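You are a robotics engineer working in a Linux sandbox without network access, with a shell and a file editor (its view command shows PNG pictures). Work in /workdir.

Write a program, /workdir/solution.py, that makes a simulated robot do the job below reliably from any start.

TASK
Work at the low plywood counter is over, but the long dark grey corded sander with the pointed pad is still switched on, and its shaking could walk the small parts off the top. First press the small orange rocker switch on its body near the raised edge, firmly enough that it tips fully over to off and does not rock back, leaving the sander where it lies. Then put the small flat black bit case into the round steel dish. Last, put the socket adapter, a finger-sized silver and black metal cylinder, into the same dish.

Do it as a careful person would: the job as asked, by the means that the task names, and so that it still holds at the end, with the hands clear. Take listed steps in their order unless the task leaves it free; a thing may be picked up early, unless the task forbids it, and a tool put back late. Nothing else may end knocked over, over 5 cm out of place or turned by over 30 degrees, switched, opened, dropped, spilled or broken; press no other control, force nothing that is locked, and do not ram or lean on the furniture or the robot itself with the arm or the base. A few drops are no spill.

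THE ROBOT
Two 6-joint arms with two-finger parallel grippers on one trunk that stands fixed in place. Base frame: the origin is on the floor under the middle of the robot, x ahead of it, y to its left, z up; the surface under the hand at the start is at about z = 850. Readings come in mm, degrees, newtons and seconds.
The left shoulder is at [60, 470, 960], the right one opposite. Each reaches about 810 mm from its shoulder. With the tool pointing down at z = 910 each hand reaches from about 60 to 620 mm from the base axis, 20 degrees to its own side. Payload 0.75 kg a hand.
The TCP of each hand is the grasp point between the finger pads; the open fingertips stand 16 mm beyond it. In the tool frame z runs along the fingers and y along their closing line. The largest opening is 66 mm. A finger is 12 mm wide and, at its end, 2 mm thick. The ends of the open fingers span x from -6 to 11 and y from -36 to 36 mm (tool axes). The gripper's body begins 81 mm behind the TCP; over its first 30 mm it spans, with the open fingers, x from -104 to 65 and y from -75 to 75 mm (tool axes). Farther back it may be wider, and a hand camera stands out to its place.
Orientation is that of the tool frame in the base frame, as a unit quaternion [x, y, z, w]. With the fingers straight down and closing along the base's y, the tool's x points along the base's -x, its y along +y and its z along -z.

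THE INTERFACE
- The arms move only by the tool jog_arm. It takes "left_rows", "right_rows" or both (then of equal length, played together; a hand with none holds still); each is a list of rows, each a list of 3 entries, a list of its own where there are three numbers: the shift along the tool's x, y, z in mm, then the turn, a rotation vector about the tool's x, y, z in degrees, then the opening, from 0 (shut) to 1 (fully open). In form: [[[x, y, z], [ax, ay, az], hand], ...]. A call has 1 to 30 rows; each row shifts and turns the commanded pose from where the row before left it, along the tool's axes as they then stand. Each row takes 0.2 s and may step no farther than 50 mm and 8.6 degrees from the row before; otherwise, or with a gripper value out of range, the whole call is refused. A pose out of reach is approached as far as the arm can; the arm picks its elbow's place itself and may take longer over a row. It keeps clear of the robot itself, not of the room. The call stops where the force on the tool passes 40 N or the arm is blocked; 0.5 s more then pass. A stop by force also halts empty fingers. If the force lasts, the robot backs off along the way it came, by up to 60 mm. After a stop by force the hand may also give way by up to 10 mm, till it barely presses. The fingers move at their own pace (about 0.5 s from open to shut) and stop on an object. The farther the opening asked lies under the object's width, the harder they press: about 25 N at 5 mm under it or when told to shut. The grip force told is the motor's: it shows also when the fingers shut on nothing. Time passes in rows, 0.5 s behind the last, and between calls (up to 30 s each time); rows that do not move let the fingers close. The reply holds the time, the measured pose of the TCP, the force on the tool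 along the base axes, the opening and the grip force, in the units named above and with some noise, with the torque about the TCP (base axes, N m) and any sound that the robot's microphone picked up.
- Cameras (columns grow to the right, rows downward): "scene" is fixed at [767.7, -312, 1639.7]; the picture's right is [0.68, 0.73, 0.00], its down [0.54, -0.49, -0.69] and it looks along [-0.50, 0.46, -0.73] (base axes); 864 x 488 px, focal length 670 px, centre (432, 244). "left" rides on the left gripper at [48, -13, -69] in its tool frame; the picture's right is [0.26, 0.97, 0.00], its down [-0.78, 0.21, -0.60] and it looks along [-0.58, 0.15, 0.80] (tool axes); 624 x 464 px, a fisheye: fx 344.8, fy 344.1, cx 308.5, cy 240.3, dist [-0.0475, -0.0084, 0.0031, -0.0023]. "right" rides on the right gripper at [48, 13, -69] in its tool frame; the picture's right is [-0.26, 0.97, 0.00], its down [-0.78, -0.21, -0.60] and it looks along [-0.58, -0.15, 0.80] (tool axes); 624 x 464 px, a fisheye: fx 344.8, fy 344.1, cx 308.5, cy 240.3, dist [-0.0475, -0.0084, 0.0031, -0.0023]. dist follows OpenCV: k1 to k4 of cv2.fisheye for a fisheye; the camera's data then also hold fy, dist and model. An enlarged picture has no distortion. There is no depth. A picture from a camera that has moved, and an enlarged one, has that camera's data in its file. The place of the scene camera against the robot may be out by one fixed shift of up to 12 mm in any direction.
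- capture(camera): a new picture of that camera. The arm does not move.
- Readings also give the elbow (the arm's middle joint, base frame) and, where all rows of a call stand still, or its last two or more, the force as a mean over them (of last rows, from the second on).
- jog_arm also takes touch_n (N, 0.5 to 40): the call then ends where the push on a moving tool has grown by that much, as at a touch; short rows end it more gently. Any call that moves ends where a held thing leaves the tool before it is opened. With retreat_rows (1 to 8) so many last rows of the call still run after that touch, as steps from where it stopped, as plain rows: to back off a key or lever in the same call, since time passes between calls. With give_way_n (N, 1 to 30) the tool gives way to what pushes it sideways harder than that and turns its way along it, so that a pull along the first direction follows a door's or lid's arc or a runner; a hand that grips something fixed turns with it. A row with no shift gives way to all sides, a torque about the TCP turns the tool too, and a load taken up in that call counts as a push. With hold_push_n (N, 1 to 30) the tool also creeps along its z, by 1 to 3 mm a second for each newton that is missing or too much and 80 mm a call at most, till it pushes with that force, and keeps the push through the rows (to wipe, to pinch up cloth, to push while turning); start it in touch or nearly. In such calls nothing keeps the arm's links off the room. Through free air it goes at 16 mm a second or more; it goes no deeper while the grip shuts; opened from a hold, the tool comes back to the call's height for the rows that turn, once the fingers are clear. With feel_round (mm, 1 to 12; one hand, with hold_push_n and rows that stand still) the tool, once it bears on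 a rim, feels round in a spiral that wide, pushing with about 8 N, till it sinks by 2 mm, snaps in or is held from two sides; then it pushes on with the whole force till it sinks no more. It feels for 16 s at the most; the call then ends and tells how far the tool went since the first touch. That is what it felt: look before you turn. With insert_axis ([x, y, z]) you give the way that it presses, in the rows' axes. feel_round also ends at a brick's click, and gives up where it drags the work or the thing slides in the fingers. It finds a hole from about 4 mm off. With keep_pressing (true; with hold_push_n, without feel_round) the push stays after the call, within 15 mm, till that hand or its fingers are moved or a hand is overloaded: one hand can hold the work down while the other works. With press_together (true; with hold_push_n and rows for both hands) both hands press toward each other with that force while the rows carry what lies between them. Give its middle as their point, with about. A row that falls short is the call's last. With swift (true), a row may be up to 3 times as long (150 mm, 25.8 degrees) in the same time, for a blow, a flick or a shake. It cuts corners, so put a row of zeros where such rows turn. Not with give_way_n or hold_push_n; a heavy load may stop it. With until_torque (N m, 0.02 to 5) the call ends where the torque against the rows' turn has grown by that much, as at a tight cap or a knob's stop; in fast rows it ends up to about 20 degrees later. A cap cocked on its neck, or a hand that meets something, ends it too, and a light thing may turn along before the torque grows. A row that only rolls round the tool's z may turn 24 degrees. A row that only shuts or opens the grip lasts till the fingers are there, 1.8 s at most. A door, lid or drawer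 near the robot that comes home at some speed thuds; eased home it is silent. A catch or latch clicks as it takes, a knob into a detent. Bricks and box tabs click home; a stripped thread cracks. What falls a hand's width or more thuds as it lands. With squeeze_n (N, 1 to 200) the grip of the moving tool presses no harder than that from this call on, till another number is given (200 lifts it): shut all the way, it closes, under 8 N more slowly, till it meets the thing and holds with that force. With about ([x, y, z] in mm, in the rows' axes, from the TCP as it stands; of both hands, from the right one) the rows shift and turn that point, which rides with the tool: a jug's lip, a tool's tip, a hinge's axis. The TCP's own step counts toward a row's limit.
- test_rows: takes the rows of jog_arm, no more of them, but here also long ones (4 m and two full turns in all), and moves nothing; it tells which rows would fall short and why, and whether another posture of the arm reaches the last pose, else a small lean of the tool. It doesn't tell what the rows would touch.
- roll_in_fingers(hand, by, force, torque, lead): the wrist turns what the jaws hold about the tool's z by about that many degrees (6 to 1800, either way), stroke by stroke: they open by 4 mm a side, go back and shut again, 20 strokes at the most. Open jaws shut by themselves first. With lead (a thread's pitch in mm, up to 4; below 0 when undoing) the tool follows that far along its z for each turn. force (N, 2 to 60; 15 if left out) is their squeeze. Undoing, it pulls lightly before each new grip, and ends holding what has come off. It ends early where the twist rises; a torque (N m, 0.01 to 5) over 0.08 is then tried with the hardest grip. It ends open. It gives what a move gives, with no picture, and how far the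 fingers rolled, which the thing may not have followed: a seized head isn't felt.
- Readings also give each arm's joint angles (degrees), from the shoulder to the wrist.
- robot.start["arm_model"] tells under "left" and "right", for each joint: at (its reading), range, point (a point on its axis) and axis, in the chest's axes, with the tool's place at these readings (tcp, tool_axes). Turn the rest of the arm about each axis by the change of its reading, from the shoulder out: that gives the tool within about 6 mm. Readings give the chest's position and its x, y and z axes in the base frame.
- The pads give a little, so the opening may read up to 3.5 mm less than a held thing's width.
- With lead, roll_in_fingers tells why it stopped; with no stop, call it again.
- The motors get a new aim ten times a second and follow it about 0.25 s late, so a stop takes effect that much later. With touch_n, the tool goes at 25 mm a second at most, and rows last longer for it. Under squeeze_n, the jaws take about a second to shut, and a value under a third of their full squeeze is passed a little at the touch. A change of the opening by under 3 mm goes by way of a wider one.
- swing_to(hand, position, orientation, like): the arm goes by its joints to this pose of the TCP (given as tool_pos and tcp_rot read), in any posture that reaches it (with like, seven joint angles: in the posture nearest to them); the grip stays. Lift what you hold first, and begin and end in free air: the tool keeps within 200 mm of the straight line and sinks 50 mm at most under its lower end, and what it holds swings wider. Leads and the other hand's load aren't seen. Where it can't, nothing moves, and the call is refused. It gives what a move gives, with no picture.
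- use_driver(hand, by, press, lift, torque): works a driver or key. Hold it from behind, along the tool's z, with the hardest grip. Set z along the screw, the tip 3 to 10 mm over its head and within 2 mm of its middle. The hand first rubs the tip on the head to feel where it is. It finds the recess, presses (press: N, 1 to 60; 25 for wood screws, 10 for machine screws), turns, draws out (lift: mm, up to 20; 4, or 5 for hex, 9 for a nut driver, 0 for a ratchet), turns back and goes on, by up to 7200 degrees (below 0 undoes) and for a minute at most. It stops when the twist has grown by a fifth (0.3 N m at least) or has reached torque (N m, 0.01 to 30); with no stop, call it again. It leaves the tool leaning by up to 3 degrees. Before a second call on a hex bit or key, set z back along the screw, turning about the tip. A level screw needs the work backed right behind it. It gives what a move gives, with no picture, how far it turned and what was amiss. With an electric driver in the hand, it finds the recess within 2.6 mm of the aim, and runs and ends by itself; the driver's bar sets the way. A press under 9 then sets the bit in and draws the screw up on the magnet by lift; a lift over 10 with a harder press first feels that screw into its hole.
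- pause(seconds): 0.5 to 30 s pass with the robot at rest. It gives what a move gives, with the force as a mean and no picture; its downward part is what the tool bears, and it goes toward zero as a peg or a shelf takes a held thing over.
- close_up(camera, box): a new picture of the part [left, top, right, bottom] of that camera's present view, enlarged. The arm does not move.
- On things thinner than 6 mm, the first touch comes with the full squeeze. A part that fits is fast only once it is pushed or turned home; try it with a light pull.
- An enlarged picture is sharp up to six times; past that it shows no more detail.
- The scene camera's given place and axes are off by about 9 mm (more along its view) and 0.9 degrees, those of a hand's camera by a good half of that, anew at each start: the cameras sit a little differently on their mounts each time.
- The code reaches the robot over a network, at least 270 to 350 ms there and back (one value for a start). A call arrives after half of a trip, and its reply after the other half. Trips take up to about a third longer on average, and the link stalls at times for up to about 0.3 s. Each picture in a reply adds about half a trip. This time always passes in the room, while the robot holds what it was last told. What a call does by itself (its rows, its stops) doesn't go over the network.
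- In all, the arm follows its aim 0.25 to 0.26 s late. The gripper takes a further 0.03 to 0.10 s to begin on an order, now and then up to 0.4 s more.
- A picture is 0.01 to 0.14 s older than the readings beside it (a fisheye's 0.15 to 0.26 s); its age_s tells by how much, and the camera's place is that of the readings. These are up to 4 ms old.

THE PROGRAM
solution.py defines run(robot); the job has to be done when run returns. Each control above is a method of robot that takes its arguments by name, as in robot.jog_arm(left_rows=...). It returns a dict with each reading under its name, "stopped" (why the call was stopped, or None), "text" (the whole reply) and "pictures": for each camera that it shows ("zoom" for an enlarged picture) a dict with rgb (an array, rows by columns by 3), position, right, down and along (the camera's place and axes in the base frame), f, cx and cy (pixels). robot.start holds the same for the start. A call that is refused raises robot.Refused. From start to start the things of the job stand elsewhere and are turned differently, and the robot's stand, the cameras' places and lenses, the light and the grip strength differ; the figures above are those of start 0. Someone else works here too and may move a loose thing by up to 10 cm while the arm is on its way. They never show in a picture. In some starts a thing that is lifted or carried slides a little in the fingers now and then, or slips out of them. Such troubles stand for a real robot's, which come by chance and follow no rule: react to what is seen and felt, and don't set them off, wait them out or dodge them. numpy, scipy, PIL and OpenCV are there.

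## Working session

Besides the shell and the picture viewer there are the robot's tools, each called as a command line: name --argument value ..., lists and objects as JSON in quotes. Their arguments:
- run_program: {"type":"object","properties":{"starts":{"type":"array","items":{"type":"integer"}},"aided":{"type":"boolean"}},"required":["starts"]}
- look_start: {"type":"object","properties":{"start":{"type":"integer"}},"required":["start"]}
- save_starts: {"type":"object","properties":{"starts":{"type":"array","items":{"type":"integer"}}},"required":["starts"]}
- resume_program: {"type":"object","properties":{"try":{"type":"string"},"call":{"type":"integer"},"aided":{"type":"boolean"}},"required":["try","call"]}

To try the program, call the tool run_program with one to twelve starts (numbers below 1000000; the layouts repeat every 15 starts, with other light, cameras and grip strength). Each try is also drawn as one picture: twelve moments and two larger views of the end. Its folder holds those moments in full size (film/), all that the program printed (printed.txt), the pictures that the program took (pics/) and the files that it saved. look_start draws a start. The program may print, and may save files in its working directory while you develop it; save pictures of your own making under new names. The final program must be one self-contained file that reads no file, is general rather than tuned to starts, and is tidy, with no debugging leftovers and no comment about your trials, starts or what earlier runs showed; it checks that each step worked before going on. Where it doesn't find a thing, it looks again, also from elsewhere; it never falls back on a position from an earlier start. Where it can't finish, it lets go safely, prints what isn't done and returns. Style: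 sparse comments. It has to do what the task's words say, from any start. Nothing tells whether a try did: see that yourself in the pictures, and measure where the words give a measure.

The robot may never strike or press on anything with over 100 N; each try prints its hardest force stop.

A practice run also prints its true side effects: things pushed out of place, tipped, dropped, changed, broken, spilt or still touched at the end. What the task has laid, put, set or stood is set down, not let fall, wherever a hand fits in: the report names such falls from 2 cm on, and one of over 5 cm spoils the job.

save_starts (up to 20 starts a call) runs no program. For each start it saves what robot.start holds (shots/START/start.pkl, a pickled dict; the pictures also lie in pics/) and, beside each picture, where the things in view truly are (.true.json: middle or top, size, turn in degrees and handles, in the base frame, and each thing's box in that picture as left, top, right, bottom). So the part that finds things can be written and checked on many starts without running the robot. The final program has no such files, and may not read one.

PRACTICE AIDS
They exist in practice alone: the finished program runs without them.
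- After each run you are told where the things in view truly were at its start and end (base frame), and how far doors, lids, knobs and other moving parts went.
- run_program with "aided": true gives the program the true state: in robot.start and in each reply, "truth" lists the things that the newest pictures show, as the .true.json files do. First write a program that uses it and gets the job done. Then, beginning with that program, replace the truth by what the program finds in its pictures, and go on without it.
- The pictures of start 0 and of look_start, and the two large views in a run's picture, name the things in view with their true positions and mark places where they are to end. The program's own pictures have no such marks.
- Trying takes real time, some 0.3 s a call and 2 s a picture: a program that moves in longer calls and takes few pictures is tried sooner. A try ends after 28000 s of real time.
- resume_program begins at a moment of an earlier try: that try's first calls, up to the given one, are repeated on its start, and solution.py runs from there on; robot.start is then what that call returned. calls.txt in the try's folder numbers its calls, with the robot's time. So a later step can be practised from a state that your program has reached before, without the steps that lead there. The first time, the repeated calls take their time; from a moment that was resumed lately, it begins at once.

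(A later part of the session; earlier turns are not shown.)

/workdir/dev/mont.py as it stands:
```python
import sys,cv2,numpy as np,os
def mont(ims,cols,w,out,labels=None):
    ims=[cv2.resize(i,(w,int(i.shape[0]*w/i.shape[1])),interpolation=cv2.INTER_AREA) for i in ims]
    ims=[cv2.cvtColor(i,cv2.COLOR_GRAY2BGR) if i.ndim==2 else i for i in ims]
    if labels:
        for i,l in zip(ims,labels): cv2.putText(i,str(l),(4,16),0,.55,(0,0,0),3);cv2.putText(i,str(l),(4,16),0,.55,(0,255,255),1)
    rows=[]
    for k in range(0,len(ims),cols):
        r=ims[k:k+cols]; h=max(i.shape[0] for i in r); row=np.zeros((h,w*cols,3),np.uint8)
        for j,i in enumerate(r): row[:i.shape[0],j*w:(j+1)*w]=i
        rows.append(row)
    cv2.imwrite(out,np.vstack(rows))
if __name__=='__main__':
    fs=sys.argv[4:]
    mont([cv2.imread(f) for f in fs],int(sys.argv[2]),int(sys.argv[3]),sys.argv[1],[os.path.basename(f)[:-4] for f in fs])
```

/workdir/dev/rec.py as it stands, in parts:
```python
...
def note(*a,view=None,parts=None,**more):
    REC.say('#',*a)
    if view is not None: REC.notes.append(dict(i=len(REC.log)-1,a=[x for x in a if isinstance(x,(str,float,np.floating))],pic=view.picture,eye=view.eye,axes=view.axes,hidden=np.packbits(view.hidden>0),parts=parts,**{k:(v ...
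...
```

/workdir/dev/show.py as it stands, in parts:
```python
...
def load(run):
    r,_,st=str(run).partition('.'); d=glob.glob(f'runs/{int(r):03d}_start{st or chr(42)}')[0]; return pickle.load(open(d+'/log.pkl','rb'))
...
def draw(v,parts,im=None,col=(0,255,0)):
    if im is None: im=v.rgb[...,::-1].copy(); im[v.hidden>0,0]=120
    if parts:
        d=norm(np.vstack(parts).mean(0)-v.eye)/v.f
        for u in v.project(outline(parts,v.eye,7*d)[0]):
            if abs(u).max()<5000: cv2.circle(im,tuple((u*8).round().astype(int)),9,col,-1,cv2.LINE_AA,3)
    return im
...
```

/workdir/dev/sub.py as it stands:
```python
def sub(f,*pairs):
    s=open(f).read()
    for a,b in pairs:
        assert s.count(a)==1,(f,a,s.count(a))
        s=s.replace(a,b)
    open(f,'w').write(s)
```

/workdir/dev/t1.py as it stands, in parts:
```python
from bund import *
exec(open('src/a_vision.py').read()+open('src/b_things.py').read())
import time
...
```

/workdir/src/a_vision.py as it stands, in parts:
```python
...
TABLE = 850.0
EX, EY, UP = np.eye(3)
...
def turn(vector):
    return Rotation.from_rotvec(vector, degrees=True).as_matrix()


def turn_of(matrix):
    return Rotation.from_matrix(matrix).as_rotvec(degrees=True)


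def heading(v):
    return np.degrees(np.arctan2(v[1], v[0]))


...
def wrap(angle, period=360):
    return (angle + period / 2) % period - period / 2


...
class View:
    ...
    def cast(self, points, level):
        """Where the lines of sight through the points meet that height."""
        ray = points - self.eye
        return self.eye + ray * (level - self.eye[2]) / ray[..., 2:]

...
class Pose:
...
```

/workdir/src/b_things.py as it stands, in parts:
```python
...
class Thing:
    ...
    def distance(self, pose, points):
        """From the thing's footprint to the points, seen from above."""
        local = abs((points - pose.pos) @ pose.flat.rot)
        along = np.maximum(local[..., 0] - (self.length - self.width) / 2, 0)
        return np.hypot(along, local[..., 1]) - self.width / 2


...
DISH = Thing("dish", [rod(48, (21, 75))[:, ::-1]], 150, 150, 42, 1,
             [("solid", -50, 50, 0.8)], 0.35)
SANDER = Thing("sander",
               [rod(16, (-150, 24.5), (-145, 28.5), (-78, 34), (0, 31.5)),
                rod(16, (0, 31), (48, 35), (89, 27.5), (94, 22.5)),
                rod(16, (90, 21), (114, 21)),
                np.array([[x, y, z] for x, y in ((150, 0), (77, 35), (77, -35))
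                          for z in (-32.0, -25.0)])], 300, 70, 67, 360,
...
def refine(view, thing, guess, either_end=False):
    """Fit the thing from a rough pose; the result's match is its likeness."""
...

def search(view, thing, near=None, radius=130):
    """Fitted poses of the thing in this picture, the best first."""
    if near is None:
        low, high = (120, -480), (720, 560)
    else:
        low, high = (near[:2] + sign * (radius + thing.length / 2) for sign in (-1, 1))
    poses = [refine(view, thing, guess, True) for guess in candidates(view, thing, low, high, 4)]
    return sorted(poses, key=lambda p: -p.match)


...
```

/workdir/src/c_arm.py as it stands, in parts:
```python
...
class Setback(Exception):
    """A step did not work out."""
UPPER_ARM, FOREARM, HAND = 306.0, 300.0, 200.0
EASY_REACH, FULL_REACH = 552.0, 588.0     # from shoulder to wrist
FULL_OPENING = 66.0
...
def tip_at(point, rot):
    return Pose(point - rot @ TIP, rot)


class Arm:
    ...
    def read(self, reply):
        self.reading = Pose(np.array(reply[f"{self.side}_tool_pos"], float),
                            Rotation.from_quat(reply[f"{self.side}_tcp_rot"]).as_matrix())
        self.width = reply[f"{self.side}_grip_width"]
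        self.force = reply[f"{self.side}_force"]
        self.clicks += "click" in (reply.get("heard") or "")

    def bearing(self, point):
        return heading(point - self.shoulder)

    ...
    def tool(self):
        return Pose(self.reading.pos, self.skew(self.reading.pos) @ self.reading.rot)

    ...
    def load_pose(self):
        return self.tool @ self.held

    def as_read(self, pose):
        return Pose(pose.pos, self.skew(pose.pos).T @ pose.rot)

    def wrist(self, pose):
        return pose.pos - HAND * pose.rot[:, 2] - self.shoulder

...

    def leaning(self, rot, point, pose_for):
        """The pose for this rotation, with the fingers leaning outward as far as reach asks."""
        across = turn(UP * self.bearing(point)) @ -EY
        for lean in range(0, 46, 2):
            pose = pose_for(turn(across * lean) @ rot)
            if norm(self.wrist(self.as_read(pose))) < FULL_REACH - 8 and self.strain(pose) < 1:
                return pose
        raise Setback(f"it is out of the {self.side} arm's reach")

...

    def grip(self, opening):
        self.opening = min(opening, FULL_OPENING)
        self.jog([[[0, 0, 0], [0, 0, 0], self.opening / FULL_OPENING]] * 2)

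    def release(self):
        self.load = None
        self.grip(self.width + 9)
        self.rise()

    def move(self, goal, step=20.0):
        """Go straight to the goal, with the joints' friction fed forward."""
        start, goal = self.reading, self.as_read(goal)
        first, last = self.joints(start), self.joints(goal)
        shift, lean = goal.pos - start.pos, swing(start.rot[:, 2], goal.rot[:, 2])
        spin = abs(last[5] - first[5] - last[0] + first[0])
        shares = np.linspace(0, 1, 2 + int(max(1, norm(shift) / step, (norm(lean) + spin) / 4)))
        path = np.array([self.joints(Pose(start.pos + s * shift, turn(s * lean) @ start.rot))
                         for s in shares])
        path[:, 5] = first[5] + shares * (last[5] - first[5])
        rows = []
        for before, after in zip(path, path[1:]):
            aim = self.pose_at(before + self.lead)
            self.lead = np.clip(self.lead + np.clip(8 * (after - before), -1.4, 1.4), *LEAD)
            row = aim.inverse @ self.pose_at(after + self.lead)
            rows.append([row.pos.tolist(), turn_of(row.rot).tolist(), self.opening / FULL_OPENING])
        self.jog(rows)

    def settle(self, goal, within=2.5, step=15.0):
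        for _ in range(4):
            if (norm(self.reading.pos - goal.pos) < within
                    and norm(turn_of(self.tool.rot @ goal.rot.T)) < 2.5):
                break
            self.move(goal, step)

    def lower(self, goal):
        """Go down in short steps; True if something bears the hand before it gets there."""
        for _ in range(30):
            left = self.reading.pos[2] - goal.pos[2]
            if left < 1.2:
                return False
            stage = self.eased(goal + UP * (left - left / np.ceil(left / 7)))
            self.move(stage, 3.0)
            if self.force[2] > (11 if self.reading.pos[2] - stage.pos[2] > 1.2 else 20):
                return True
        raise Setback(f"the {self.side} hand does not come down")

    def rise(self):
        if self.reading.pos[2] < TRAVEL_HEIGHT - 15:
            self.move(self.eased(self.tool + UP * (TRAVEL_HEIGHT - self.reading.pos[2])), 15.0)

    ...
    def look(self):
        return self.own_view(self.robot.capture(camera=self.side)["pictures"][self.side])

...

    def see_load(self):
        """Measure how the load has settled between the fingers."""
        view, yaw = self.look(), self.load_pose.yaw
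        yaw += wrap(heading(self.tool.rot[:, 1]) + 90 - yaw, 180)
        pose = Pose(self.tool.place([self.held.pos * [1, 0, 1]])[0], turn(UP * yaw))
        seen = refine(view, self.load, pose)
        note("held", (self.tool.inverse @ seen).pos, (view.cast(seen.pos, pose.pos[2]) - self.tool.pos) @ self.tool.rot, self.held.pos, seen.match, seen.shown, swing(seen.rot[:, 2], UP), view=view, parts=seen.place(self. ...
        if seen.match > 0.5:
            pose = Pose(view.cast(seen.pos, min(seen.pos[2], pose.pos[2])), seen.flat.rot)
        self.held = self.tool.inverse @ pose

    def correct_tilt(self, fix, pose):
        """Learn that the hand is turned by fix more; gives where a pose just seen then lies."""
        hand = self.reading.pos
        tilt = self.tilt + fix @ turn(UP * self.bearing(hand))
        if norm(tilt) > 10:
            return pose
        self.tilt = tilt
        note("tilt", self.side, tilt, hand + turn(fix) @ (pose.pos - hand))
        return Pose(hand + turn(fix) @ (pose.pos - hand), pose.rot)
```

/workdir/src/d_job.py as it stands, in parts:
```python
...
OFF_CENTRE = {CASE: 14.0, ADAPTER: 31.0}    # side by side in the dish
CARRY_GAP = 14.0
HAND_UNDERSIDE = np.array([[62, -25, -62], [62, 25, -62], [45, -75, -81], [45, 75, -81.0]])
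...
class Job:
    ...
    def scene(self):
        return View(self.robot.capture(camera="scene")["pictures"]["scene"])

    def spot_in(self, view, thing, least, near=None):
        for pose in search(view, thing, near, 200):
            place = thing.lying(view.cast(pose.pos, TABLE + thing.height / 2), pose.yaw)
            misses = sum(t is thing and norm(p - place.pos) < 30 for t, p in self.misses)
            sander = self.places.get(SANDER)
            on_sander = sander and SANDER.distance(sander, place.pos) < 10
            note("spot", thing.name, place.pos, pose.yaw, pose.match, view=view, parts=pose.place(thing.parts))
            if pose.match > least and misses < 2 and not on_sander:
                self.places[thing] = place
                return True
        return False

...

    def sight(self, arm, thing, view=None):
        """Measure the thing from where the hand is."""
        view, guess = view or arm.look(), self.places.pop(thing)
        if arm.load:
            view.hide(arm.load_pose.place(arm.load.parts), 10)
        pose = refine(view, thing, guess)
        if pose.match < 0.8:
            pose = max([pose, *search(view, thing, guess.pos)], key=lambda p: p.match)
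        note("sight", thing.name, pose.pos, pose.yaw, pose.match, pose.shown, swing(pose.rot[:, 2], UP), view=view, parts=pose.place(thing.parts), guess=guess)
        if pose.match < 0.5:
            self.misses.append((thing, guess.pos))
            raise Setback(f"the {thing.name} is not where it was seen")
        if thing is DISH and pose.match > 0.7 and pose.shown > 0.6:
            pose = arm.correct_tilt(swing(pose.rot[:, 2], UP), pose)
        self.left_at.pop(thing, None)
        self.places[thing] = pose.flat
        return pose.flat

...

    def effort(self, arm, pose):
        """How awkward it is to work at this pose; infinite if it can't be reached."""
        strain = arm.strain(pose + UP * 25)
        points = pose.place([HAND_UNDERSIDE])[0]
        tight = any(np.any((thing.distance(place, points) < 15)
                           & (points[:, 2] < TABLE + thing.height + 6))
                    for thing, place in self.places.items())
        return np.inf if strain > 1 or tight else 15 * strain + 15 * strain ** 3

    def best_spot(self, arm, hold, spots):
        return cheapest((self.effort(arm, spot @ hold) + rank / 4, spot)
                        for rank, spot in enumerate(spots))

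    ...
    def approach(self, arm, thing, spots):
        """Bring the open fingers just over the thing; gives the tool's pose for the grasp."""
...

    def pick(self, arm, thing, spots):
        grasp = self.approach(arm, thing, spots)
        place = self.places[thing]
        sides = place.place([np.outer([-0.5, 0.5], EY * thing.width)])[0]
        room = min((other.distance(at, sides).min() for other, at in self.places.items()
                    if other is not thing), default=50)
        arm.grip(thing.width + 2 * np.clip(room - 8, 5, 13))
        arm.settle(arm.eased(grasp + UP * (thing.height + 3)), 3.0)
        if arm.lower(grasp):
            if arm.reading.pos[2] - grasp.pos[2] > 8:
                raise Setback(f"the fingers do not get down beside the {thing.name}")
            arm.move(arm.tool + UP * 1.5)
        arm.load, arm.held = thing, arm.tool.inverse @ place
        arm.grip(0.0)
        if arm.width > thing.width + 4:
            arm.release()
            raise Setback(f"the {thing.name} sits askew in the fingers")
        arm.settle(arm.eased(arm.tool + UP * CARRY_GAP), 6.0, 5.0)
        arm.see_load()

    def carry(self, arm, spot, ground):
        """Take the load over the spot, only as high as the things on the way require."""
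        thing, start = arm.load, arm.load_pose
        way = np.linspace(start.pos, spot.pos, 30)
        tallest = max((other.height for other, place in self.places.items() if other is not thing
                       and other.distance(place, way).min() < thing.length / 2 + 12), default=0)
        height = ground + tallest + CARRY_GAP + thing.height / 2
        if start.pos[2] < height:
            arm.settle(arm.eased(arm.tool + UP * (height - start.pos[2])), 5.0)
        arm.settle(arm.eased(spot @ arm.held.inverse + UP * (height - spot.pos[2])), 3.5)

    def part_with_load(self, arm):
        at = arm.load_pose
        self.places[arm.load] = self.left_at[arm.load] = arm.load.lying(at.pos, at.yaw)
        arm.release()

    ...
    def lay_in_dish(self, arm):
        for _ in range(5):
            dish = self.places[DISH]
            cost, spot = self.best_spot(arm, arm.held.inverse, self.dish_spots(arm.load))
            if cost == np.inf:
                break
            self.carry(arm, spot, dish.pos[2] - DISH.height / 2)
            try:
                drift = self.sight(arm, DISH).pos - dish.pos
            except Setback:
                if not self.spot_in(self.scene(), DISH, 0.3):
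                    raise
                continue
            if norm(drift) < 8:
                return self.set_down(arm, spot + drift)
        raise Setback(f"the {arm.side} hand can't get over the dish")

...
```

View /workdir/dev/v.png

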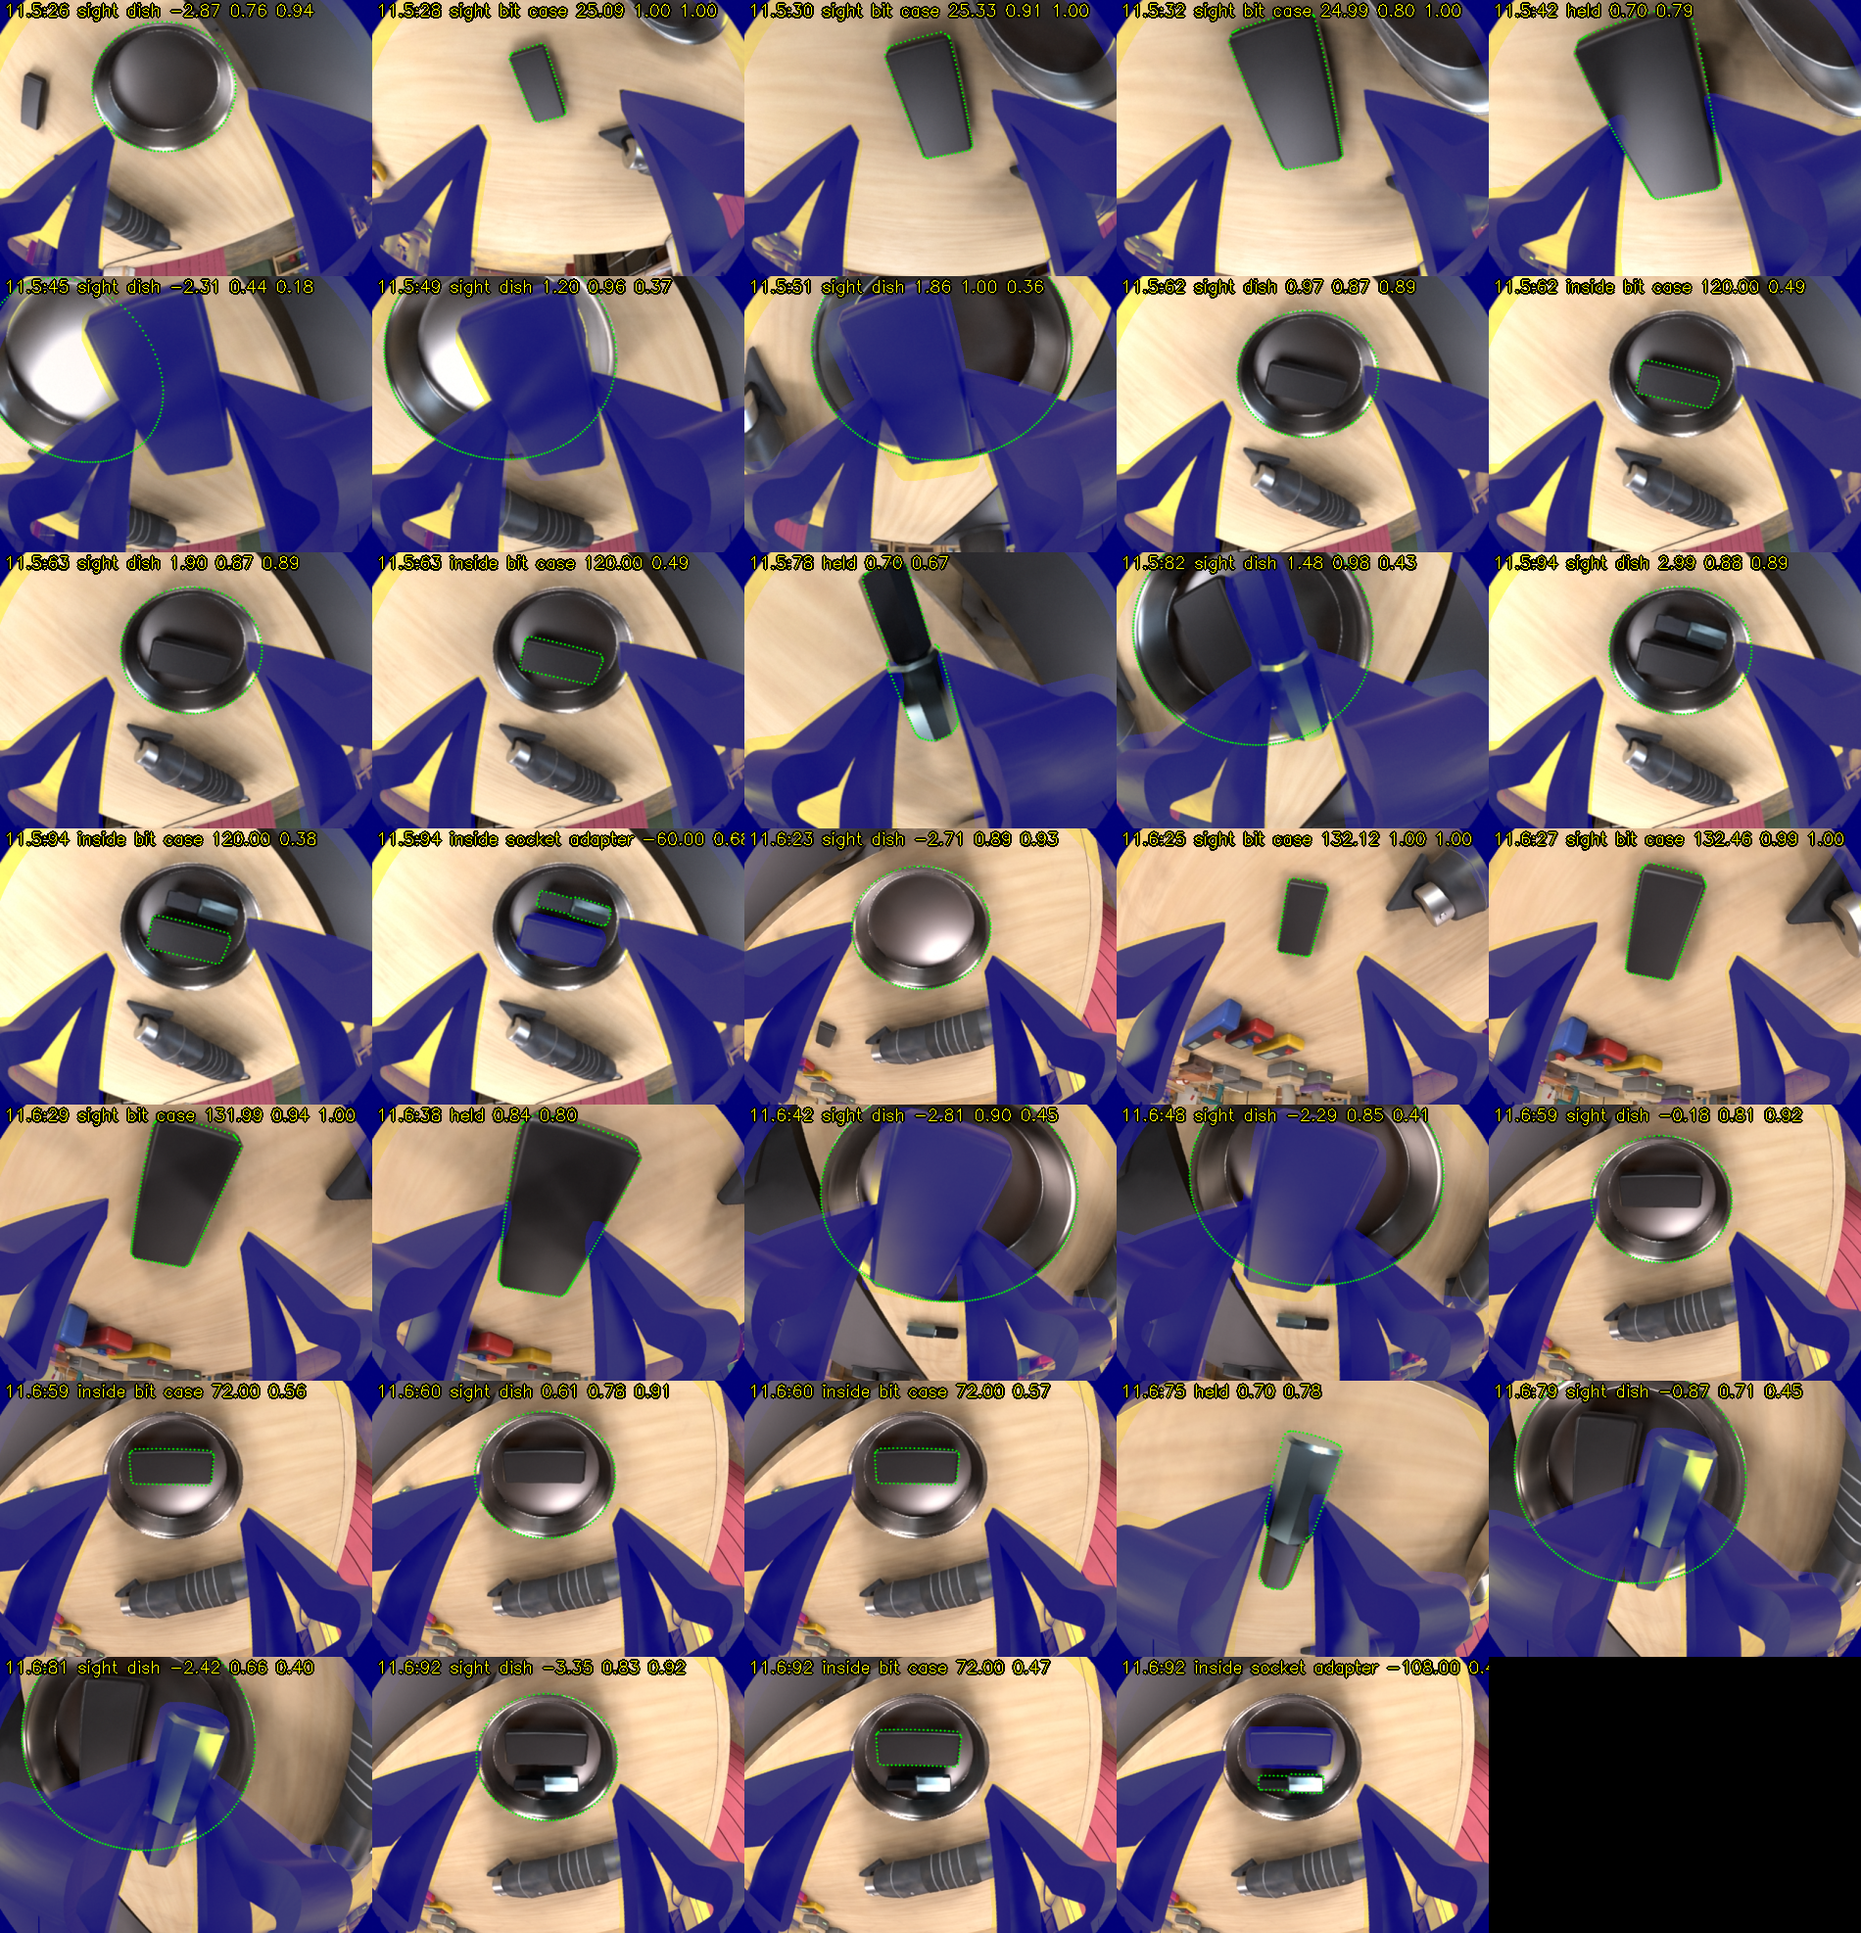

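```bash
cd /workdir && python3 - <<'E'
import sys,re; sys.path.insert(0,'dev')
from sub import sub
def between(f,a,b,new):
    s=open(f).read(); i=s.index(a); j=s.index(b,i); open(f,'w').write(s[:i]+new+s[j:])
open('dev/sub.py','a').write('''def between(f,a,b,new):
    s=open(f).read(); i=s.index(a); j=s.index(b,i); open(f,'w').write(s[:i]+new+s[j:])
''')
A='src/c_arm.py'; J='src/d_job.py'
sub(A,('552.0, 588.0','552.0, 594.0'))
between(A,'    def leaning(','    def grip(','''    def leaning(self, rot, point, pose_for, spare):
        """The pose for this rotation, leaning outward till that much reach is to spare."""
        across = turn(UP * self.bearing(point)) @ -EY
        best = None
        for lean in range(0, 46, 2):
            pose = pose_for(turn(across * lean) @ rot)
            if self.strain(pose) < 1 and pose.rot[2, 2] < -0.55:
                best = pose
                if norm(self.wrist(self.as_read(pose))) < FULL_REACH - spare:
                    break
        if not best:
            raise Setback(f"it is out of the {self.side} arm's reach")
        return best

    def eased(self, pose):
        return self.leaning(pose.rot, pose.pos, lambda rot: Pose(pose.pos, rot), 12)

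    def viewpoint(self, point, rot, distance, behind=0.0):
        """A pose from which the hand camera sees the point that far beyond the fingertips."""
        return self.leaning(rot, point, lambda r: tip_at(point + r @ [behind, 0, -distance], r),
                            12 + distance / 7)

    def jog(self, rows):
        for first in range(0, len(rows), 30):
            reply = self.robot.jog_arm(**{f"{self.side}_rows": rows[first:first + 30]})
            self.read(reply)
            if reply["stopped"]:
                self.lead = np.zeros(6)
                # With the arm stretched out, the joints' friction alone can read as a hard push.
                if "force" in reply["stopped"] and norm(self.wrist(self.reading)) > EASY_REACH:
                    break
                raise Setback(f"the {self.side} arm was {reply['stopped']}")
        if self.load and self.width < self.load.width / 2:
            raise Setback(f"the {self.load.name} is not in the fingers")

''')
between(A,'    def release(','    def move(','''    def take(self, thing, place):
        """Shut the fingers on the thing, which centres it and sets it square between them."""
        yaw = place.yaw + wrap(heading(self.tool.rot[:, 1]) + 90 - place.yaw, 180)
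        self.load, self.held = thing, self.tool.inverse @ Pose(place.pos, turn(UP * yaw))
        self.held.pos[1] = 0
        self.grip(0.0)
        if self.width > thing.width + 4:
            self.release()
            raise Setback(f"the {thing.name} sits askew in the fingers")

    def release(self):
        self.load = None
        self.grip(self.width + 9)
        self.rise()

''')
between(A,'    def lower(','    def rise(','''    def lower(self, goal):
        """Go down in short steps; True if something bears the hand before it gets there."""
        gaps = [self.reading.pos[2] - goal.pos[2]]
        while gaps[-1] > 1.2:
            stage = gaps[-1] - gaps[-1] / np.ceil(gaps[-1] / 7)
            self.move(self.eased(goal + UP * stage), 3.0)
            gaps.append(self.reading.pos[2] - goal.pos[2])
            stalled = len(gaps) > 3 and gaps[-4] - gaps[-1] < 1
            if stalled or self.force[2] > (11 if gaps[-1] - stage > 1.2 else 20):
                return True
        return False

''')
between(A,'    def see_load(','    def correct_tilt(','''    def see_load(self):
        """Measure whether the load has slid along the fingers or down them."""
        view, pose = self.look(), self.load_pose
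        seen = refine(view, self.load, pose)
        note("held", (self.tool.inverse @ seen).pos, (view.cast(seen.pos, pose.pos[2]) - self.tool.pos) @ self.tool.rot, self.held.pos, seen.match, seen.shown, turn_of(seen.rot @ pose.rot.T), view=view, parts=seen.place(self.load.parts), guess=pose)
        if seen.match > 0.5:
            pose.pos = view.cast(seen.pos, min(seen.pos[2], pose.pos[2]))
            self.held = self.tool.inverse @ pose

''')
sub(J,('CARRY_GAP = 14.0','CARRY_GAP = 25.0'),
('15 * strain + 15 * strain ** 3','15 * strain + 45 * strain ** 4'),
('''    def sight(self''','''    def glance(self, things):
        """Follow those of the things that the scene camera shows to have been moved."""
        view = self.scene()
        for thing in things:
            before = self.places[thing]
            self.spot_in(view, thing, 0.45, before.pos)
            if norm(self.places[thing].pos - before.pos) < 35:
                self.places[thing] = before

    def sight(self'''),
('search(view, thing, near, 200)','search(view, thing, near)'))
sub('src/b_things.py',('near=None, radius=130','near=None, radius=140'))
between(J,'    def pick(','    def part_with_load(','''    def pick(self, arm, thing, spots):
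        grasp = self.approach(arm, thing, spots)
        place, others = self.places[thing], [other for other in self.places if other is not thing]
        self.glance(other for other in others if other is not SANDER)
        if self.is_tight(grasp):
            raise Setback(f"something is in the way at the {thing.name}")
        sides = place.place([np.outer([-0.5, 0.5], EY * thing.width)])[0]
        room = min(other.distance(self.places[other], sides).min() for other in others)
        arm.grip(thing.width + 2 * np.clip(room - 8, 5, 13))
        arm.settle(arm.eased(grasp + UP * (thing.height + 3)), 3.0)
        if arm.lower(grasp):
            if arm.reading.pos[2] - grasp.pos[2] > 8:
                raise Setback(f"the fingers do not get down beside the {thing.name}")
            arm.move(arm.tool + UP * 1.5)
        arm.take(thing, place)
        arm.settle(arm.eased(arm.tool + UP * (DISH.height + CARRY_GAP)), 5.0, 10.0)
        arm.see_load()

    def carry(self, arm, spot, ground):
        """Take the load over the spot, clear of the dish's rim and of what is on the way."""
        thing, start = arm.load, arm.load_pose
        way = np.linspace(start.pos, spot.pos, 30)
        heights = [other.height for other, place in self.places.items()
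                   if other.distance(place, way).min() < thing.length / 2 + 12]
        height = ground + max([DISH.height, *heights]) + CARRY_GAP + thing.height / 2
        if start.pos[2] < height:
            arm.settle(arm.eased(arm.tool + UP * (height - start.pos[2])), 5.0)
        arm.settle(arm.eased(spot @ arm.held.inverse + UP * (height - spot.pos[2])), 3.5)

''')
between(J,'    def effort(','    def best_spot(','''    def is_tight(self, pose):
        points = pose.place([HAND_UNDERSIDE])[0]
        return any(np.any((thing.distance(place, points) < 15)
                          & (points[:, 2] < TABLE + thing.height + 6))
                   for thing, place in self.places.items())

    def effort(self, arm, pose):
        """How awkward it is to work at this pose; infinite if it can't be reached."""
        strain = arm.strain(pose + UP * 25)
        return np.inf if strain > 1 or self.is_tight(pose) else 15 * strain + 45 * strain ** 4

''')
sub(J,('''            if norm(drift) < 8:
''','''            if norm((spot.pos + drift - arm.load_pose.pos)[:2]) < 10:
'''),
('''        self.glance(other for other in others if other is not SANDER)
        if self.is_tight(grasp):
''','''        self.glance(other for other in others if other is not SANDER)
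        if self.is_tight(grasp + UP * 6):
'''))
E
python3 dev/plan.py 15 2>/dev/null; sh dev/mk.sh dev/rec.py; python3 - <<'E'
import sys; sys.path.insert(0,'/workdir/dev')
from show import *
print([e[2]['stopped'] for r in ('11.1','11.3') for e in load(r)[0][1:] if e[2].get('stopped')])
E
```

```text
0  lD c28 p25 a0 w556/406; || lD c15 p15 a0 w543/458; ||
1  rR c0 p0 a0 w539/513; lD c0 p0 a0 w475/396; || lD c12 p10 a0 w551/407; ||
2  lD c53 p25 a0 w580/382; || lD c22 p20 a0 w551/428; ||
3  rR c0 p0 a0 w486/513; lD c0 p0 a0 w475/444; || rD c42 p25 a0 w278/574; ||
4  rD c28 p25 a0 w534/555; || rD c32 p25 a0 w378/564; ||
5  rD c9 p5 a0 w550/550; || rD c16 p15 a0 w219/549; ||
6  lD c15 p15 a0 w543/282; || lD c0 p0 a0 w423/332; ||
7  rR c15 p15 a0 w546/462; lD c0 p0 a0 w475/412; || lD c8 p0 a0 w564/456; ||
8  rD c34 p25 a0 w567/505; || rD c13 p10 a0 w370/554; ||
9  rD c24 p20 a0 w498/558; || rD c26 p25 a0 w300/548; ||
10  rD c197 p40 a-28 w577/568; || lD c20 p15 a0 w559/397; ||
11  rD c1 p0 a0 w477/542; || rD c16 p10 a0 w381/562; ||
12  rD c25 p25 a0 w380/547; || rD c25 p20 a0 w301/559; ||
13  rR c0 p0 a0 w474/513; lD c0 p0 a0 w475/391; || rR c0 p0 a0 w412/521; lD c0 p0 a0 w468/422; ||
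14  rD c44 p25 a0 w437/573; || rD c34 p25 a0 w461/566; ||
2 bit case  FAIL bit case [634.3  14.7] 165 dish [337. 171.]
1 188
['stopped in row 2 (right hand): the force on the tool passed its limit at 40 N (the readings are from after the stop); the commanded pose is now the measured one', 'stopped in row 3 (right hand): the held thing left the tool; the commanded pose is now the measured one']
```

run_program --starts '[1,9,10,12,14]' --aided true

```text
start 1: the program ran to its end; ended at 619 s after 356 calls; force stops 0; side effects: none; picture: runs/012_start1/film.png
truly, at the start (base frame, mm): detail sander switch middle [530.0, 220.0, 899.0], turned to 30.0 degrees (shut 0.0, open 30.0); bit case middle [438.0, -104.0, 858.0], turned 165.0 degrees; steel parts dish middle [275.0, 150.0, 871.0], turned 172.0 degrees; socket adapter middle [285.0, -63.0, 861.0], turned -90.0 degrees; detail sander middle [500.0, 215.0, 883.0], turned -90.0 degrees; digital level power button middle [495.0, -275.0, 906.0], slid to -0.0 (shut 0.0, open 4.0); laser measure power button middle [570.0, -264.0, 884.0], slid to -0.0 (shut 0.0, open 4.0); digital level middle [495.0, -352.0, 875.0], turned -90.0 degrees; laser measure measure button middle [570.0, -288.0, 884.0], slid to -0.0 (shut 0.0, open 4.0); laser measure middle [570.0, -302.0, 864.0], turned -90.0 degrees
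truly, at the end (base frame, mm): detail sander switch middle [533.0, 220.0, 894.0], turned to 0.1 degrees (shut 0.0, open 30.0); bit case middle [259.0, 157.0, 872.0], turned 71.0 degrees; steel parts dish middle [275.0, 150.0, 871.0], turned 172.0 degrees; socket adapter middle [288.0, -60.0, 860.0], turned -91.0 degrees; pine cleat first screw middle [520.0, -675.0, 900.0], slid to 0.0 (shut 0.0, open 20.0); digital level middle [495.0, -352.0, 875.0], turned -90.0 degrees; pine cleat middle [520.0, -710.0, 869.0], turned -90.0 degrees; digital level power button middle [495.0, -275.0, 906.0], slid to -0.0 (shut 0.0, open 4.0); detail sander middle [500.0, 215.0, 883.0], turned -90.0 degrees; laser measure measure button middle [570.0, -288.0, 884.0], slid to -0.0 (shut 0.0, open 4.0); laser measure middle [570.0, -302.0, 864.0], turned -90.0 degrees; old batten middle [610.0, -710.0, 869.0], turned -90.0 degrees; laser measure power button middle [570.0, -264.0, 884.0], slid to -0.0 (shut 0.0, open 4.0)
truly, parts that move: detail sander switch turns from 0 (shut) to 30 (open) degrees: 30 at the start, 0.1 to 30 on the way, 0.1 at the end; digital level power button slides from 0 (shut) to 4 (open) mm: -0 at the start, -0 to -0 on the way, -0 at the end; laser measure power button slides from 0 (shut) to 4 (open) mm: -0 at the start, -0 to -0 on the way, -0 at the end; laser measure measure button slides from 0 (shut) to 4 (open) mm: -0 at the start, -0 to -0 on the way, -0 at the end; moisture meter power button slides from 0 (shut) to 4 (open) mm: -0 at the start, -0 to -0 on the way, -0 at the end; pine cleat first screw slides from 0 (shut) to 20 (open) mm: 0 at the start, 0 to 0 on the way, 0 at the end; screw gun direction switch slides from -4 (shut) to 4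 (open) mm: 0 at the start, 0 to 0 on the way, 0 at the end; screw gun trigger slides from 0 (shut) to 7 (open) mm: -0 at the start, -0 to -0 on the way, -0 at the end
Setback: the bit case has moved
Setback: the dish is not where it was seen
Setback: the dish is nowhere to be seen
Setback: the dish is not where it was seen
Setback: the dish is nowhere to be seen
Setback: the dish is not where it was seen
Setback: the dish is nowhere to be seen
Setback: the dish is not where it was seen
Setback: the dish is nowhere to be seen
Not done: put the socket adapter into the dish

start 9: the program ran to its end; ended at 165 s after 99 calls; force stops 0; side effects: none; picture: runs/012_start9/film.png
truly, at the start (base frame, mm): detail sander switch middle [531.0, 220.0, 899.0], turned to 30.0 degrees (shut 0.0, open 30.0); bit case middle [503.0, -132.0, 858.0], turned 26.0 degrees; steel parts dish middle [348.0, 75.0, 871.0], turned 78.0 degrees; socket adapter middle [304.0, -228.0, 861.0], turned -97.0 degrees; digital level power button middle [495.0, -401.0, 906.0], slid to -0.0 (shut 0.0, open 4.0); detail sander middle [500.0, 215.0, 883.0], turned -90.0 degrees
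truly, at the end (base frame, mm): detail sander switch middle [533.0, 220.0, 894.0], turned to -0.0 degrees (shut 0.0, open 30.0); bit case middle [332.0, 83.0, 872.0], turned 61.0 degrees; steel parts dish middle [348.0, 75.0, 871.0], turned 78.0 degrees; socket adapter middle [372.0, 63.0, 874.0], turned -121.0 degrees; digital level middle [495.0, -478.0, 875.0], turned -90.0 degrees; digital level power button middle [495.0, -401.0, 906.0], slid to -0.0 (shut 0.0, open 4.0); pine cleat first screw middle [520.0, -675.0, 900.0], slid to 0.0 (shut 0.0, open 20.0); laser measure measure button middle [570.0, -414.0, 884.0], slid to -0.0 (shut 0.0, open 4.0); laser measure middle [570.0, -428.0, 864.0], turned -90.0 degrees; laser measure power button middle [570.0, -390.0, 884.0], slid to -0.0 (shut 0.0, open 4.0); pine cleat middle [520.0, -710.0, 869.0], turned -90.0 degrees; detail sander middle [500.0, 215.0, 883.0], turned -90.0 degrees; moisture meter middle [650.0, -435.0, 863.0], turned -90.0 degrees; old batten middle [610.0, -710.0, 869.0], turned -90.0 degrees; moisture meter power button middle [650.0, -387.0, 882.0], slid to -0.0 (shut 0.0, open 4.0)
truly, parts that move: detail sander switch turns from 0 (shut) to 30 (open) degrees: 30 at the start, 0 to 30 on the way, -0 at the end; digital level power button slides from 0 (shut) to 4 (open) mm: -0 at the start, -0 to -0 on the way, -0 at the end; laser measure power button slides from 0 (shut) to 4 (open) mm: -0 at the start, -0 to -0 on the way, -0 at the end; laser measure measure button slides from 0 (shut) to 4 (open) mm: -0 at the start, -0 to -0 on the way, -0 at the end; moisture meter power button slides from 0 (shut) to 4 (open) mm: -0 at the start, -0 to -0 on the way, -0 at the end; screw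 gun direction switch slides from -4 (shut) to 4 (open) mm: 0 at the start, 0 to 0 on the way, 0 at the end; screw gun trigger slides from 0 (shut) to 7 (open) mm: -0 at the start, -0 to -0 on the way, -0 at the end; screw gun chuck turns from 0 (shut) to 360 (open) degrees: 0 at the start, 0 to 0 on the way, 0 at the end
Done.

start 10: the program ran to its end; ended at 189 s after 110 calls; force stops 0; side effects: none; picture: runs/012_start10/film.png
truly, at the start (base frame, mm): detail sander switch middle [530.0, 270.0, 899.0], turned to 30.0 degrees (shut 0.0, open 30.0); bit case middle [529.0, 38.0, 858.0], turned 102.0 degrees; steel parts dish middle [304.0, 185.0, 871.0], turned 75.0 degrees; socket adapter middle [312.0, -57.0, 861.0], turned -13.0 degrees; detail sander middle [500.0, 265.0, 883.0], turned -90.0 degrees; digital level power button middle [495.0, -220.0, 906.0], slid to -0.0 (shut 0.0, open 4.0); laser measure power button middle [570.0, -209.0, 884.0], slid to -0.0 (shut 0.0, open 4.0); digital level middle [495.0, -297.0, 875.0], turned -90.0 degrees; laser measure measure button middle [570.0, -233.0, 884.0], slid to -0.0 (shut 0.0, open 4.0); laser measure middle [570.0, -247.0, 864.0], turned -90.0 degrees; moisture meter power button middle [650.0, -205.0, 882.0], slid to -0.0 (shut 0.0, open 4.0)
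truly, at the end (base frame, mm): detail sander switch middle [533.0, 270.0, 894.0], turned to -0.0 degrees (shut 0.0, open 30.0); bit case middle [287.0, 191.0, 872.0], turned 74.0 degrees; steel parts dish middle [305.0, 184.0, 871.0], turned 74.0 degrees; socket adapter middle [329.0, 178.0, 874.0], turned -106.0 degrees; pine cleat first screw middle [520.0, -625.0, 900.0], slid to 0.0 (shut 0.0, open 20.0); pine cleat middle [520.0, -660.0, 869.0], turned -90.0 degrees; pine cleat second screw middle [520.0, -695.0, 900.0], slid to 0.0 (shut 0.0, open 20.0); digital level middle [495.0, -297.0, 875.0], turned -90.0 degrees; detail sander middle [500.0, 265.0, 883.0], turned -90.0 degrees; digital level power button middle [495.0, -220.0, 906.0], slid to -0.0 (shut 0.0, open 4.0); old batten middle [610.0, -660.0, 869.0], turned -90.0 degrees; laser measure middle [570.0, -247.0, 864.0], turned -90.0 degrees; laser measure measure button middle [570.0, -233.0, 884.0], slid to -0.0 (shut 0.0, open 4.0); laser measure power button middle [570.0, -209.0, 884.0], slid to -0.0 (shut 0.0, open 4.0)
truly, parts that move: detail sander switch turns from 0 (shut) to 30 (open) degrees: 30 at the start, -0 to 30 on the way, -0 at the end; digital level power button slides from 0 (shut) to 4 (open) mm: -0 at the start, -0 to -0 on the way, -0 at the end; laser measure power button slides from 0 (shut) to 4 (open) mm: -0 at the start, -0 to -0 on the way, -0 at the end; laser measure measure button slides from 0 (shut) to 4 (open) mm: -0 at the start, -0 to -0 on the way, -0 at the end; moisture meter power button slides from 0 (shut) to 4 (open) mm: -0 at the start, -0 to -0 on the way, -0 at the end; pine cleat first screw slides from 0 (shut) to 20 (open) mm: 0 at the start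, 0 to 0 on the way, 0 at the end; pine cleat second screw slides from 0 (shut) to 20 (open) mm: 0 at the start, 0 to 0 on the way, 0 at the end
Done.

start 12: the program ran to its end; ended at 160 s after 98 calls; force stops 0; side effects: none; picture: runs/012_start12/film.png
truly, at the start (base frame, mm): detail sander switch middle [531.0, 220.0, 899.0], turned to 30.0 degrees (shut 0.0, open 30.0); bit case middle [401.0, -176.0, 858.0], turned 21.0 degrees; steel parts dish middle [331.0, 93.0, 871.0], turned -160.0 degrees; socket adapter middle [248.0, -189.0, 861.0], turned 98.0 degrees; laser measure power button middle [570.0, -364.0, 884.0], slid to -0.0 (shut 0.0, open 4.0)
truly, at the end (base frame, mm): detail sander switch middle [533.0, 220.0, 894.0], turned to -0.0 degrees (shut 0.0, open 30.0); bit case middle [318.0, 102.0, 872.0], turned 60.0 degrees; steel parts dish middle [331.0, 93.0, 871.0], turned -160.0 degrees; socket adapter middle [362.0, 75.0, 874.0], turned 63.0 degrees; digital level middle [495.0, -452.0, 875.0], turned -90.0 degrees; pine cleat first screw middle [520.0, -675.0, 900.0], slid to 0.0 (shut 0.0, open 20.0); pine cleat middle [520.0, -710.0, 869.0], turned -90.0 degrees; laser measure middle [570.0, -402.0, 864.0], turned -90.0 degrees; detail sander middle [500.0, 215.0, 883.0], turned -90.0 degrees; old batten middle [610.0, -710.0, 869.0], turned -90.0 degrees; moisture meter middle [650.0, -409.0, 863.0], turned -90.0 degrees; moisture meter power button middle [650.0, -361.0, 882.0], slid to -0.0 (shut 0.0, open 4.0)
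truly, parts that move: detail sander switch turns from 0 (shut) to 30 (open) degrees: 30 at the start, 0 to 30 on the way, -0 at the end; laser measure power button slides from 0 (shut) to 4 (open) mm: -0 at the start, -0 to -0 on the way, -0 at the end; laser measure measure button slides from 0 (shut) to 4 (open) mm: -0 at the start, -0 to -0 on the way, -0 at the end; moisture meter power button slides from 0 (shut) to 4 (open) mm: -0 at the start, -0 to -0 on the way, -0 at the end; digital level power button slides from 0 (shut) to 4 (open) mm: -0 at the start, -0 to -0 on the way, -0 at the end; screw gun direction switch slides from -4 (shut) to 4 (open) mm: 0 at the start, 0 to 0 on the way, 0 at the end; screw gun trigger slides from 0 (shut) to 7 (open) mm: -0 at the start, -0 to -0 on the way, -0 at the end; pine cleat first screw slides from 0 (shut) to 20 (open) mm: 0 at the start, 0 to 0 on the way, 0 at the end
Done.

start 14: the program ran to its end; ended at 254 s after 141 calls; force stops 0; side effects: none; picture: runs/012_start14/film.png
truly, at the start (base frame, mm): detail sander switch middle [580.0, 170.0, 899.0], turned to 30.0 degrees (shut 0.0, open 30.0); bit case middle [400.0, -208.0, 858.0], turned 135.0 degrees; steel parts dish middle [372.0, 101.0, 871.0], turned -160.0 degrees; socket adapter middle [456.0, -93.0, 861.0], turned 39.0 degrees; digital level power button middle [520.0, -373.0, 906.0], slid to -0.0 (shut 0.0, open 4.0); detail sander middle [550.0, 165.0, 883.0], turned -90.0 degrees
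truly, at the end (base frame, mm): detail sander switch middle [583.0, 170.0, 894.0], turned to -0.0 degrees (shut 0.0, open 30.0); bit case middle [354.0, 111.0, 872.0], turned -122.0 degrees; steel parts dish middle [372.0, 101.0, 871.0], turned -161.0 degrees; socket adapter middle [394.0, 83.0, 874.0], turned 63.0 degrees; digital level middle [520.0, -450.0, 875.0], turned -90.0 degrees; digital level power button middle [520.0, -373.0, 906.0], slid to -0.0 (shut 0.0, open 4.0); laser measure measure button middle [595.0, -386.0, 884.0], slid to -0.0 (shut 0.0, open 4.0); laser measure middle [595.0, -400.0, 864.0], turned -90.0 degrees; laser measure power button middle [595.0, -362.0, 884.0], slid to -0.0 (shut 0.0, open 4.0); pine cleat middle [570.0, -760.0, 869.0], turned -90.0 degrees; moisture meter middle [675.0, -406.0, 863.0], turned -90.0 degrees; moisture meter power button middle [675.0, -358.0, 882.0], slid to -0.0 (shut 0.0, open 4.0)
truly, parts that move: detail sander switch turns from 0 (shut) to 30 (open) degrees: 30 at the start, -0 to 30 on the way, -0 at the end; digital level power button slides from 0 (shut) to 4 (open) mm: -0 at the start, -0 to -0 on the way, -0 at the end; moisture meter power button slides from 0 (shut) to 4 (open) mm: -0 at the start, -0 to -0 on the way, -0 at the end; laser measure power button slides from 0 (shut) to 4 (open) mm: -0 at the start, -0 to -0 on the way, -0 at the end; laser measure measure button slides from 0 (shut) to 4 (open) mm: -0 at the start, -0 to -0 on the way, -0 at the end; pine cleat first screw slides from 0 (shut) to 20 (open) mm: 0 at the start, 0 to 0 on the way, 0 at the end; pine cleat second screw slides from 0 (shut) to 20 (open) mm: 0 at the start, 0 to 0 on the way, 0 at the end
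Setback: the bit case has moved
Done.
```

```bash
cd /workdir && cat > dev/f <<'E'
#!/bin/sh
sed 's/lead \[[^]]*\]//; s/  */ /g' | cut -c1-135
E
chmod +x dev/f; grep "#" runs/012_start1/trace.txt | grep -v "rocker\|spot" | head -56 | dev/f; echo; grep -B9 "has moved" runs/012_start14/trace.txt | dev/f; python3 - <<'E'
import sys; sys.path.insert(0,'dev')
from show import *
ns=[n for n in load('12.1')[1] if n['a'][:2]==['sight','dish']][:6]
mont([draw(view(n),n['parts']) for n in ns],3,624,'dev/v.png',[f"{n['i']} {n['a'][3]:.2f}" for n in ns])
E
```

```text
5 # mount left [ 6.1 -5.2 -6.3] 0.65
5 # sight sander [503.8 216.6 883.5] -88.4 0.88 0.76 [ 0.9 1.9 -0. ]
10 # tilt left [-1.4 -0.1 -0.6] [521.8 219.5 893. ]
21 # costs 58.66 right
23 # relay [350. 30. 850.] 79.04 548.39
23 # relay costs 14.89 right
25 # mount right [-3.7 5.1 5.3] 0.87
25 # sight bit case [ 428.4 -105.5 850.5] 166.7 1.0 1.0 [-2.1 -3.4 0. ]
25 # hold right 10.0 -90.0
27 # mount right [-3.5 4.8 5.3] 0.78
27 # sight bit case [424.7 -54.3 857.8] 155.38 0.93 0.84 [-3.5 -3.5 0. ]
27 # SETBACK the bit case has moved
28 # costs 40.14 left
31 # mount left [ 6.4 -5.1 -7.6] 0.54
31 # sight dish [275.6 150. 872.5] 0.17 0.83 0.87 [ 1.1 -0.1 0. ]
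31 # tilt left [-0.6 0.8 -0.6] [275.9 152.8 871.6]
31 # mount left [ 6.4 -5.1 -7.6] 0.54
33 # mount left [ 6.2 -4.2 -6.9] 0.83
33 # sight bit case [432.3 -46.1 856. ] 156.79 1.0 1.0 [ 0.5 0.2 -0. ]
33 # hold left 25.0 -90.0
35 # mount left [ 6.5 -4.5 -6.9] 0.94
35 # sight bit case [432.1 -47.5 856.1] 156.5 0.99 1.0 [ 0.9 0.5 -0. ]
35 # tilt left [-1.1 0.2 -1.2] [431.8 -48.6 856.2]
37 # mount left [ 5.8 -4.1 -6.8] 0.94
37 # sight bit case [431.3 -48.3 856.6] 155.99 0.99 0.96 [ 1.6 0.5 -0. ]
47 # held [ 3.8 -1. 11.7] [ 2.9 -0.8 13.3] [ 2.9 0. 13.3] 0.78 0.74 [-1.1 0.8 -0.1]
51 # sight dish [269.7 153.3 872.8] 0.07 0.63 0.39 [ 0.8 -0.9 0. ]
61 # borne [ 1. -1. -2.9]
65 # mount left [ 6.5 -4.4 -7.9] 0.57
65 # sight dish [274.8 150.1 871.6] -1.44 0.77 0.9 [ 0.6 -0.4 0. ]
65 # tilt left [-0.4 0.5 -1.2] [275.8 151.7 871.4]
65 # mount left [ 6.5 -4.4 -7.9] 0.57
65 # inside bit case [-16. 6. 1.] 72.0 0.52
65 # costs 8.95 left
66 # mount left [ 6.2 -4.4 -8.1] 0.57
66 # sight dish [276. 151.6 871.2] -1.91 0.8 0.9 [ 0. -0. 0.]
66 # tilt left [-0.4 0.5 -1.2] [276. 151.6 871.2]
66 # mount left [ 6.2 -4.4 -8.1] 0.57
66 # inside bit case [-16. 6. 1.] 72.0 0.51
68 # mount left [ 2.9 -1.5 1.7] 0.41
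68 # sight socket adapter [284.7 -62. 859.1] -88.78 0.77 1.0 [ 0.8 -0.1 0. ]
68 # hold left 10.0 90.0
70 # mount left [ 7.4 -4.4 -6.2] 0.77
70 # sight socket adapter [285.2 -61.7 856.7] -88.91 0.81 1.0 [ 3.8 -0.9 0. ]
70 # tilt left [ 0.1 1.2 -1. ] [285.5 -60.7 856.4]
72 # mount left [ 6.8 -4.4 -6.7] 0.87
72 # sight socket adapter [285.4 -60.6 858.3] -88.69 0.85 1.0 [ 3.3 0.1 -0. ]
85 # held [-6.2 -0.4 8.3] [-8.6 0. 11.8] [-5.5 0. 11.3] 0.75 0.74 [ 0.6 -0.6 0. ]
87 # sight dish [273.1 151.9 871.8] -0.2 0.46 0.32 [ 0.5 -0. 0. ]
90 # sight dish [274.3 151.7 869.9] 2.62 0.58 0.39 [-0.4 -0.1 0. ]
92 # sight dish [273.1 151.9 872.6] 2.98 0.46 0.31 [ 1. -0.5 0. ]
93 # SETBACK the dish is not where it was seen
111 # mount right [-3.7 5.7 4.9] 0.93
113 # mount right [-3.9 5.1 6.3] 0.73
115 # mount right [-4.1 5.4 5.9] 0.88
117 # mount right [-2.7 4.3 5.3] 1.0

27 # hold right 0.0 -90.0
28 r tip [ 384.8 -198.3 904.5] e [-2.2 2.6 0.7] F [14. 13. -0.] w 66.0 
29 # mount right [-3.5 1. -2. ] 1.0
29 # sight bit case [ 397.9 -211.4 856. ] 130.56 0.98 1.0 [-0.3 -0.6 0. ]
29 # tilt right [-2.2 -0.5 0.8] [ 400.2 -212.7 856.7]
30 TRUE bit case [362.0, -247.0, 858.0] 131.0 0
30 r tip [ 400.2 -212.7 877.7] e [ 0.1 -0.7 0.9] F [3. 3. 7.] w 66.0 
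31 # mount right [-3.5 1. -2.4] 0.74
31 # sight bit case [ 360.5 -247.3 858.1] 126.37 0.87 0.79 [ 0.2 -1.1 0. ]
31 # SETBACK the bit case has moved
```

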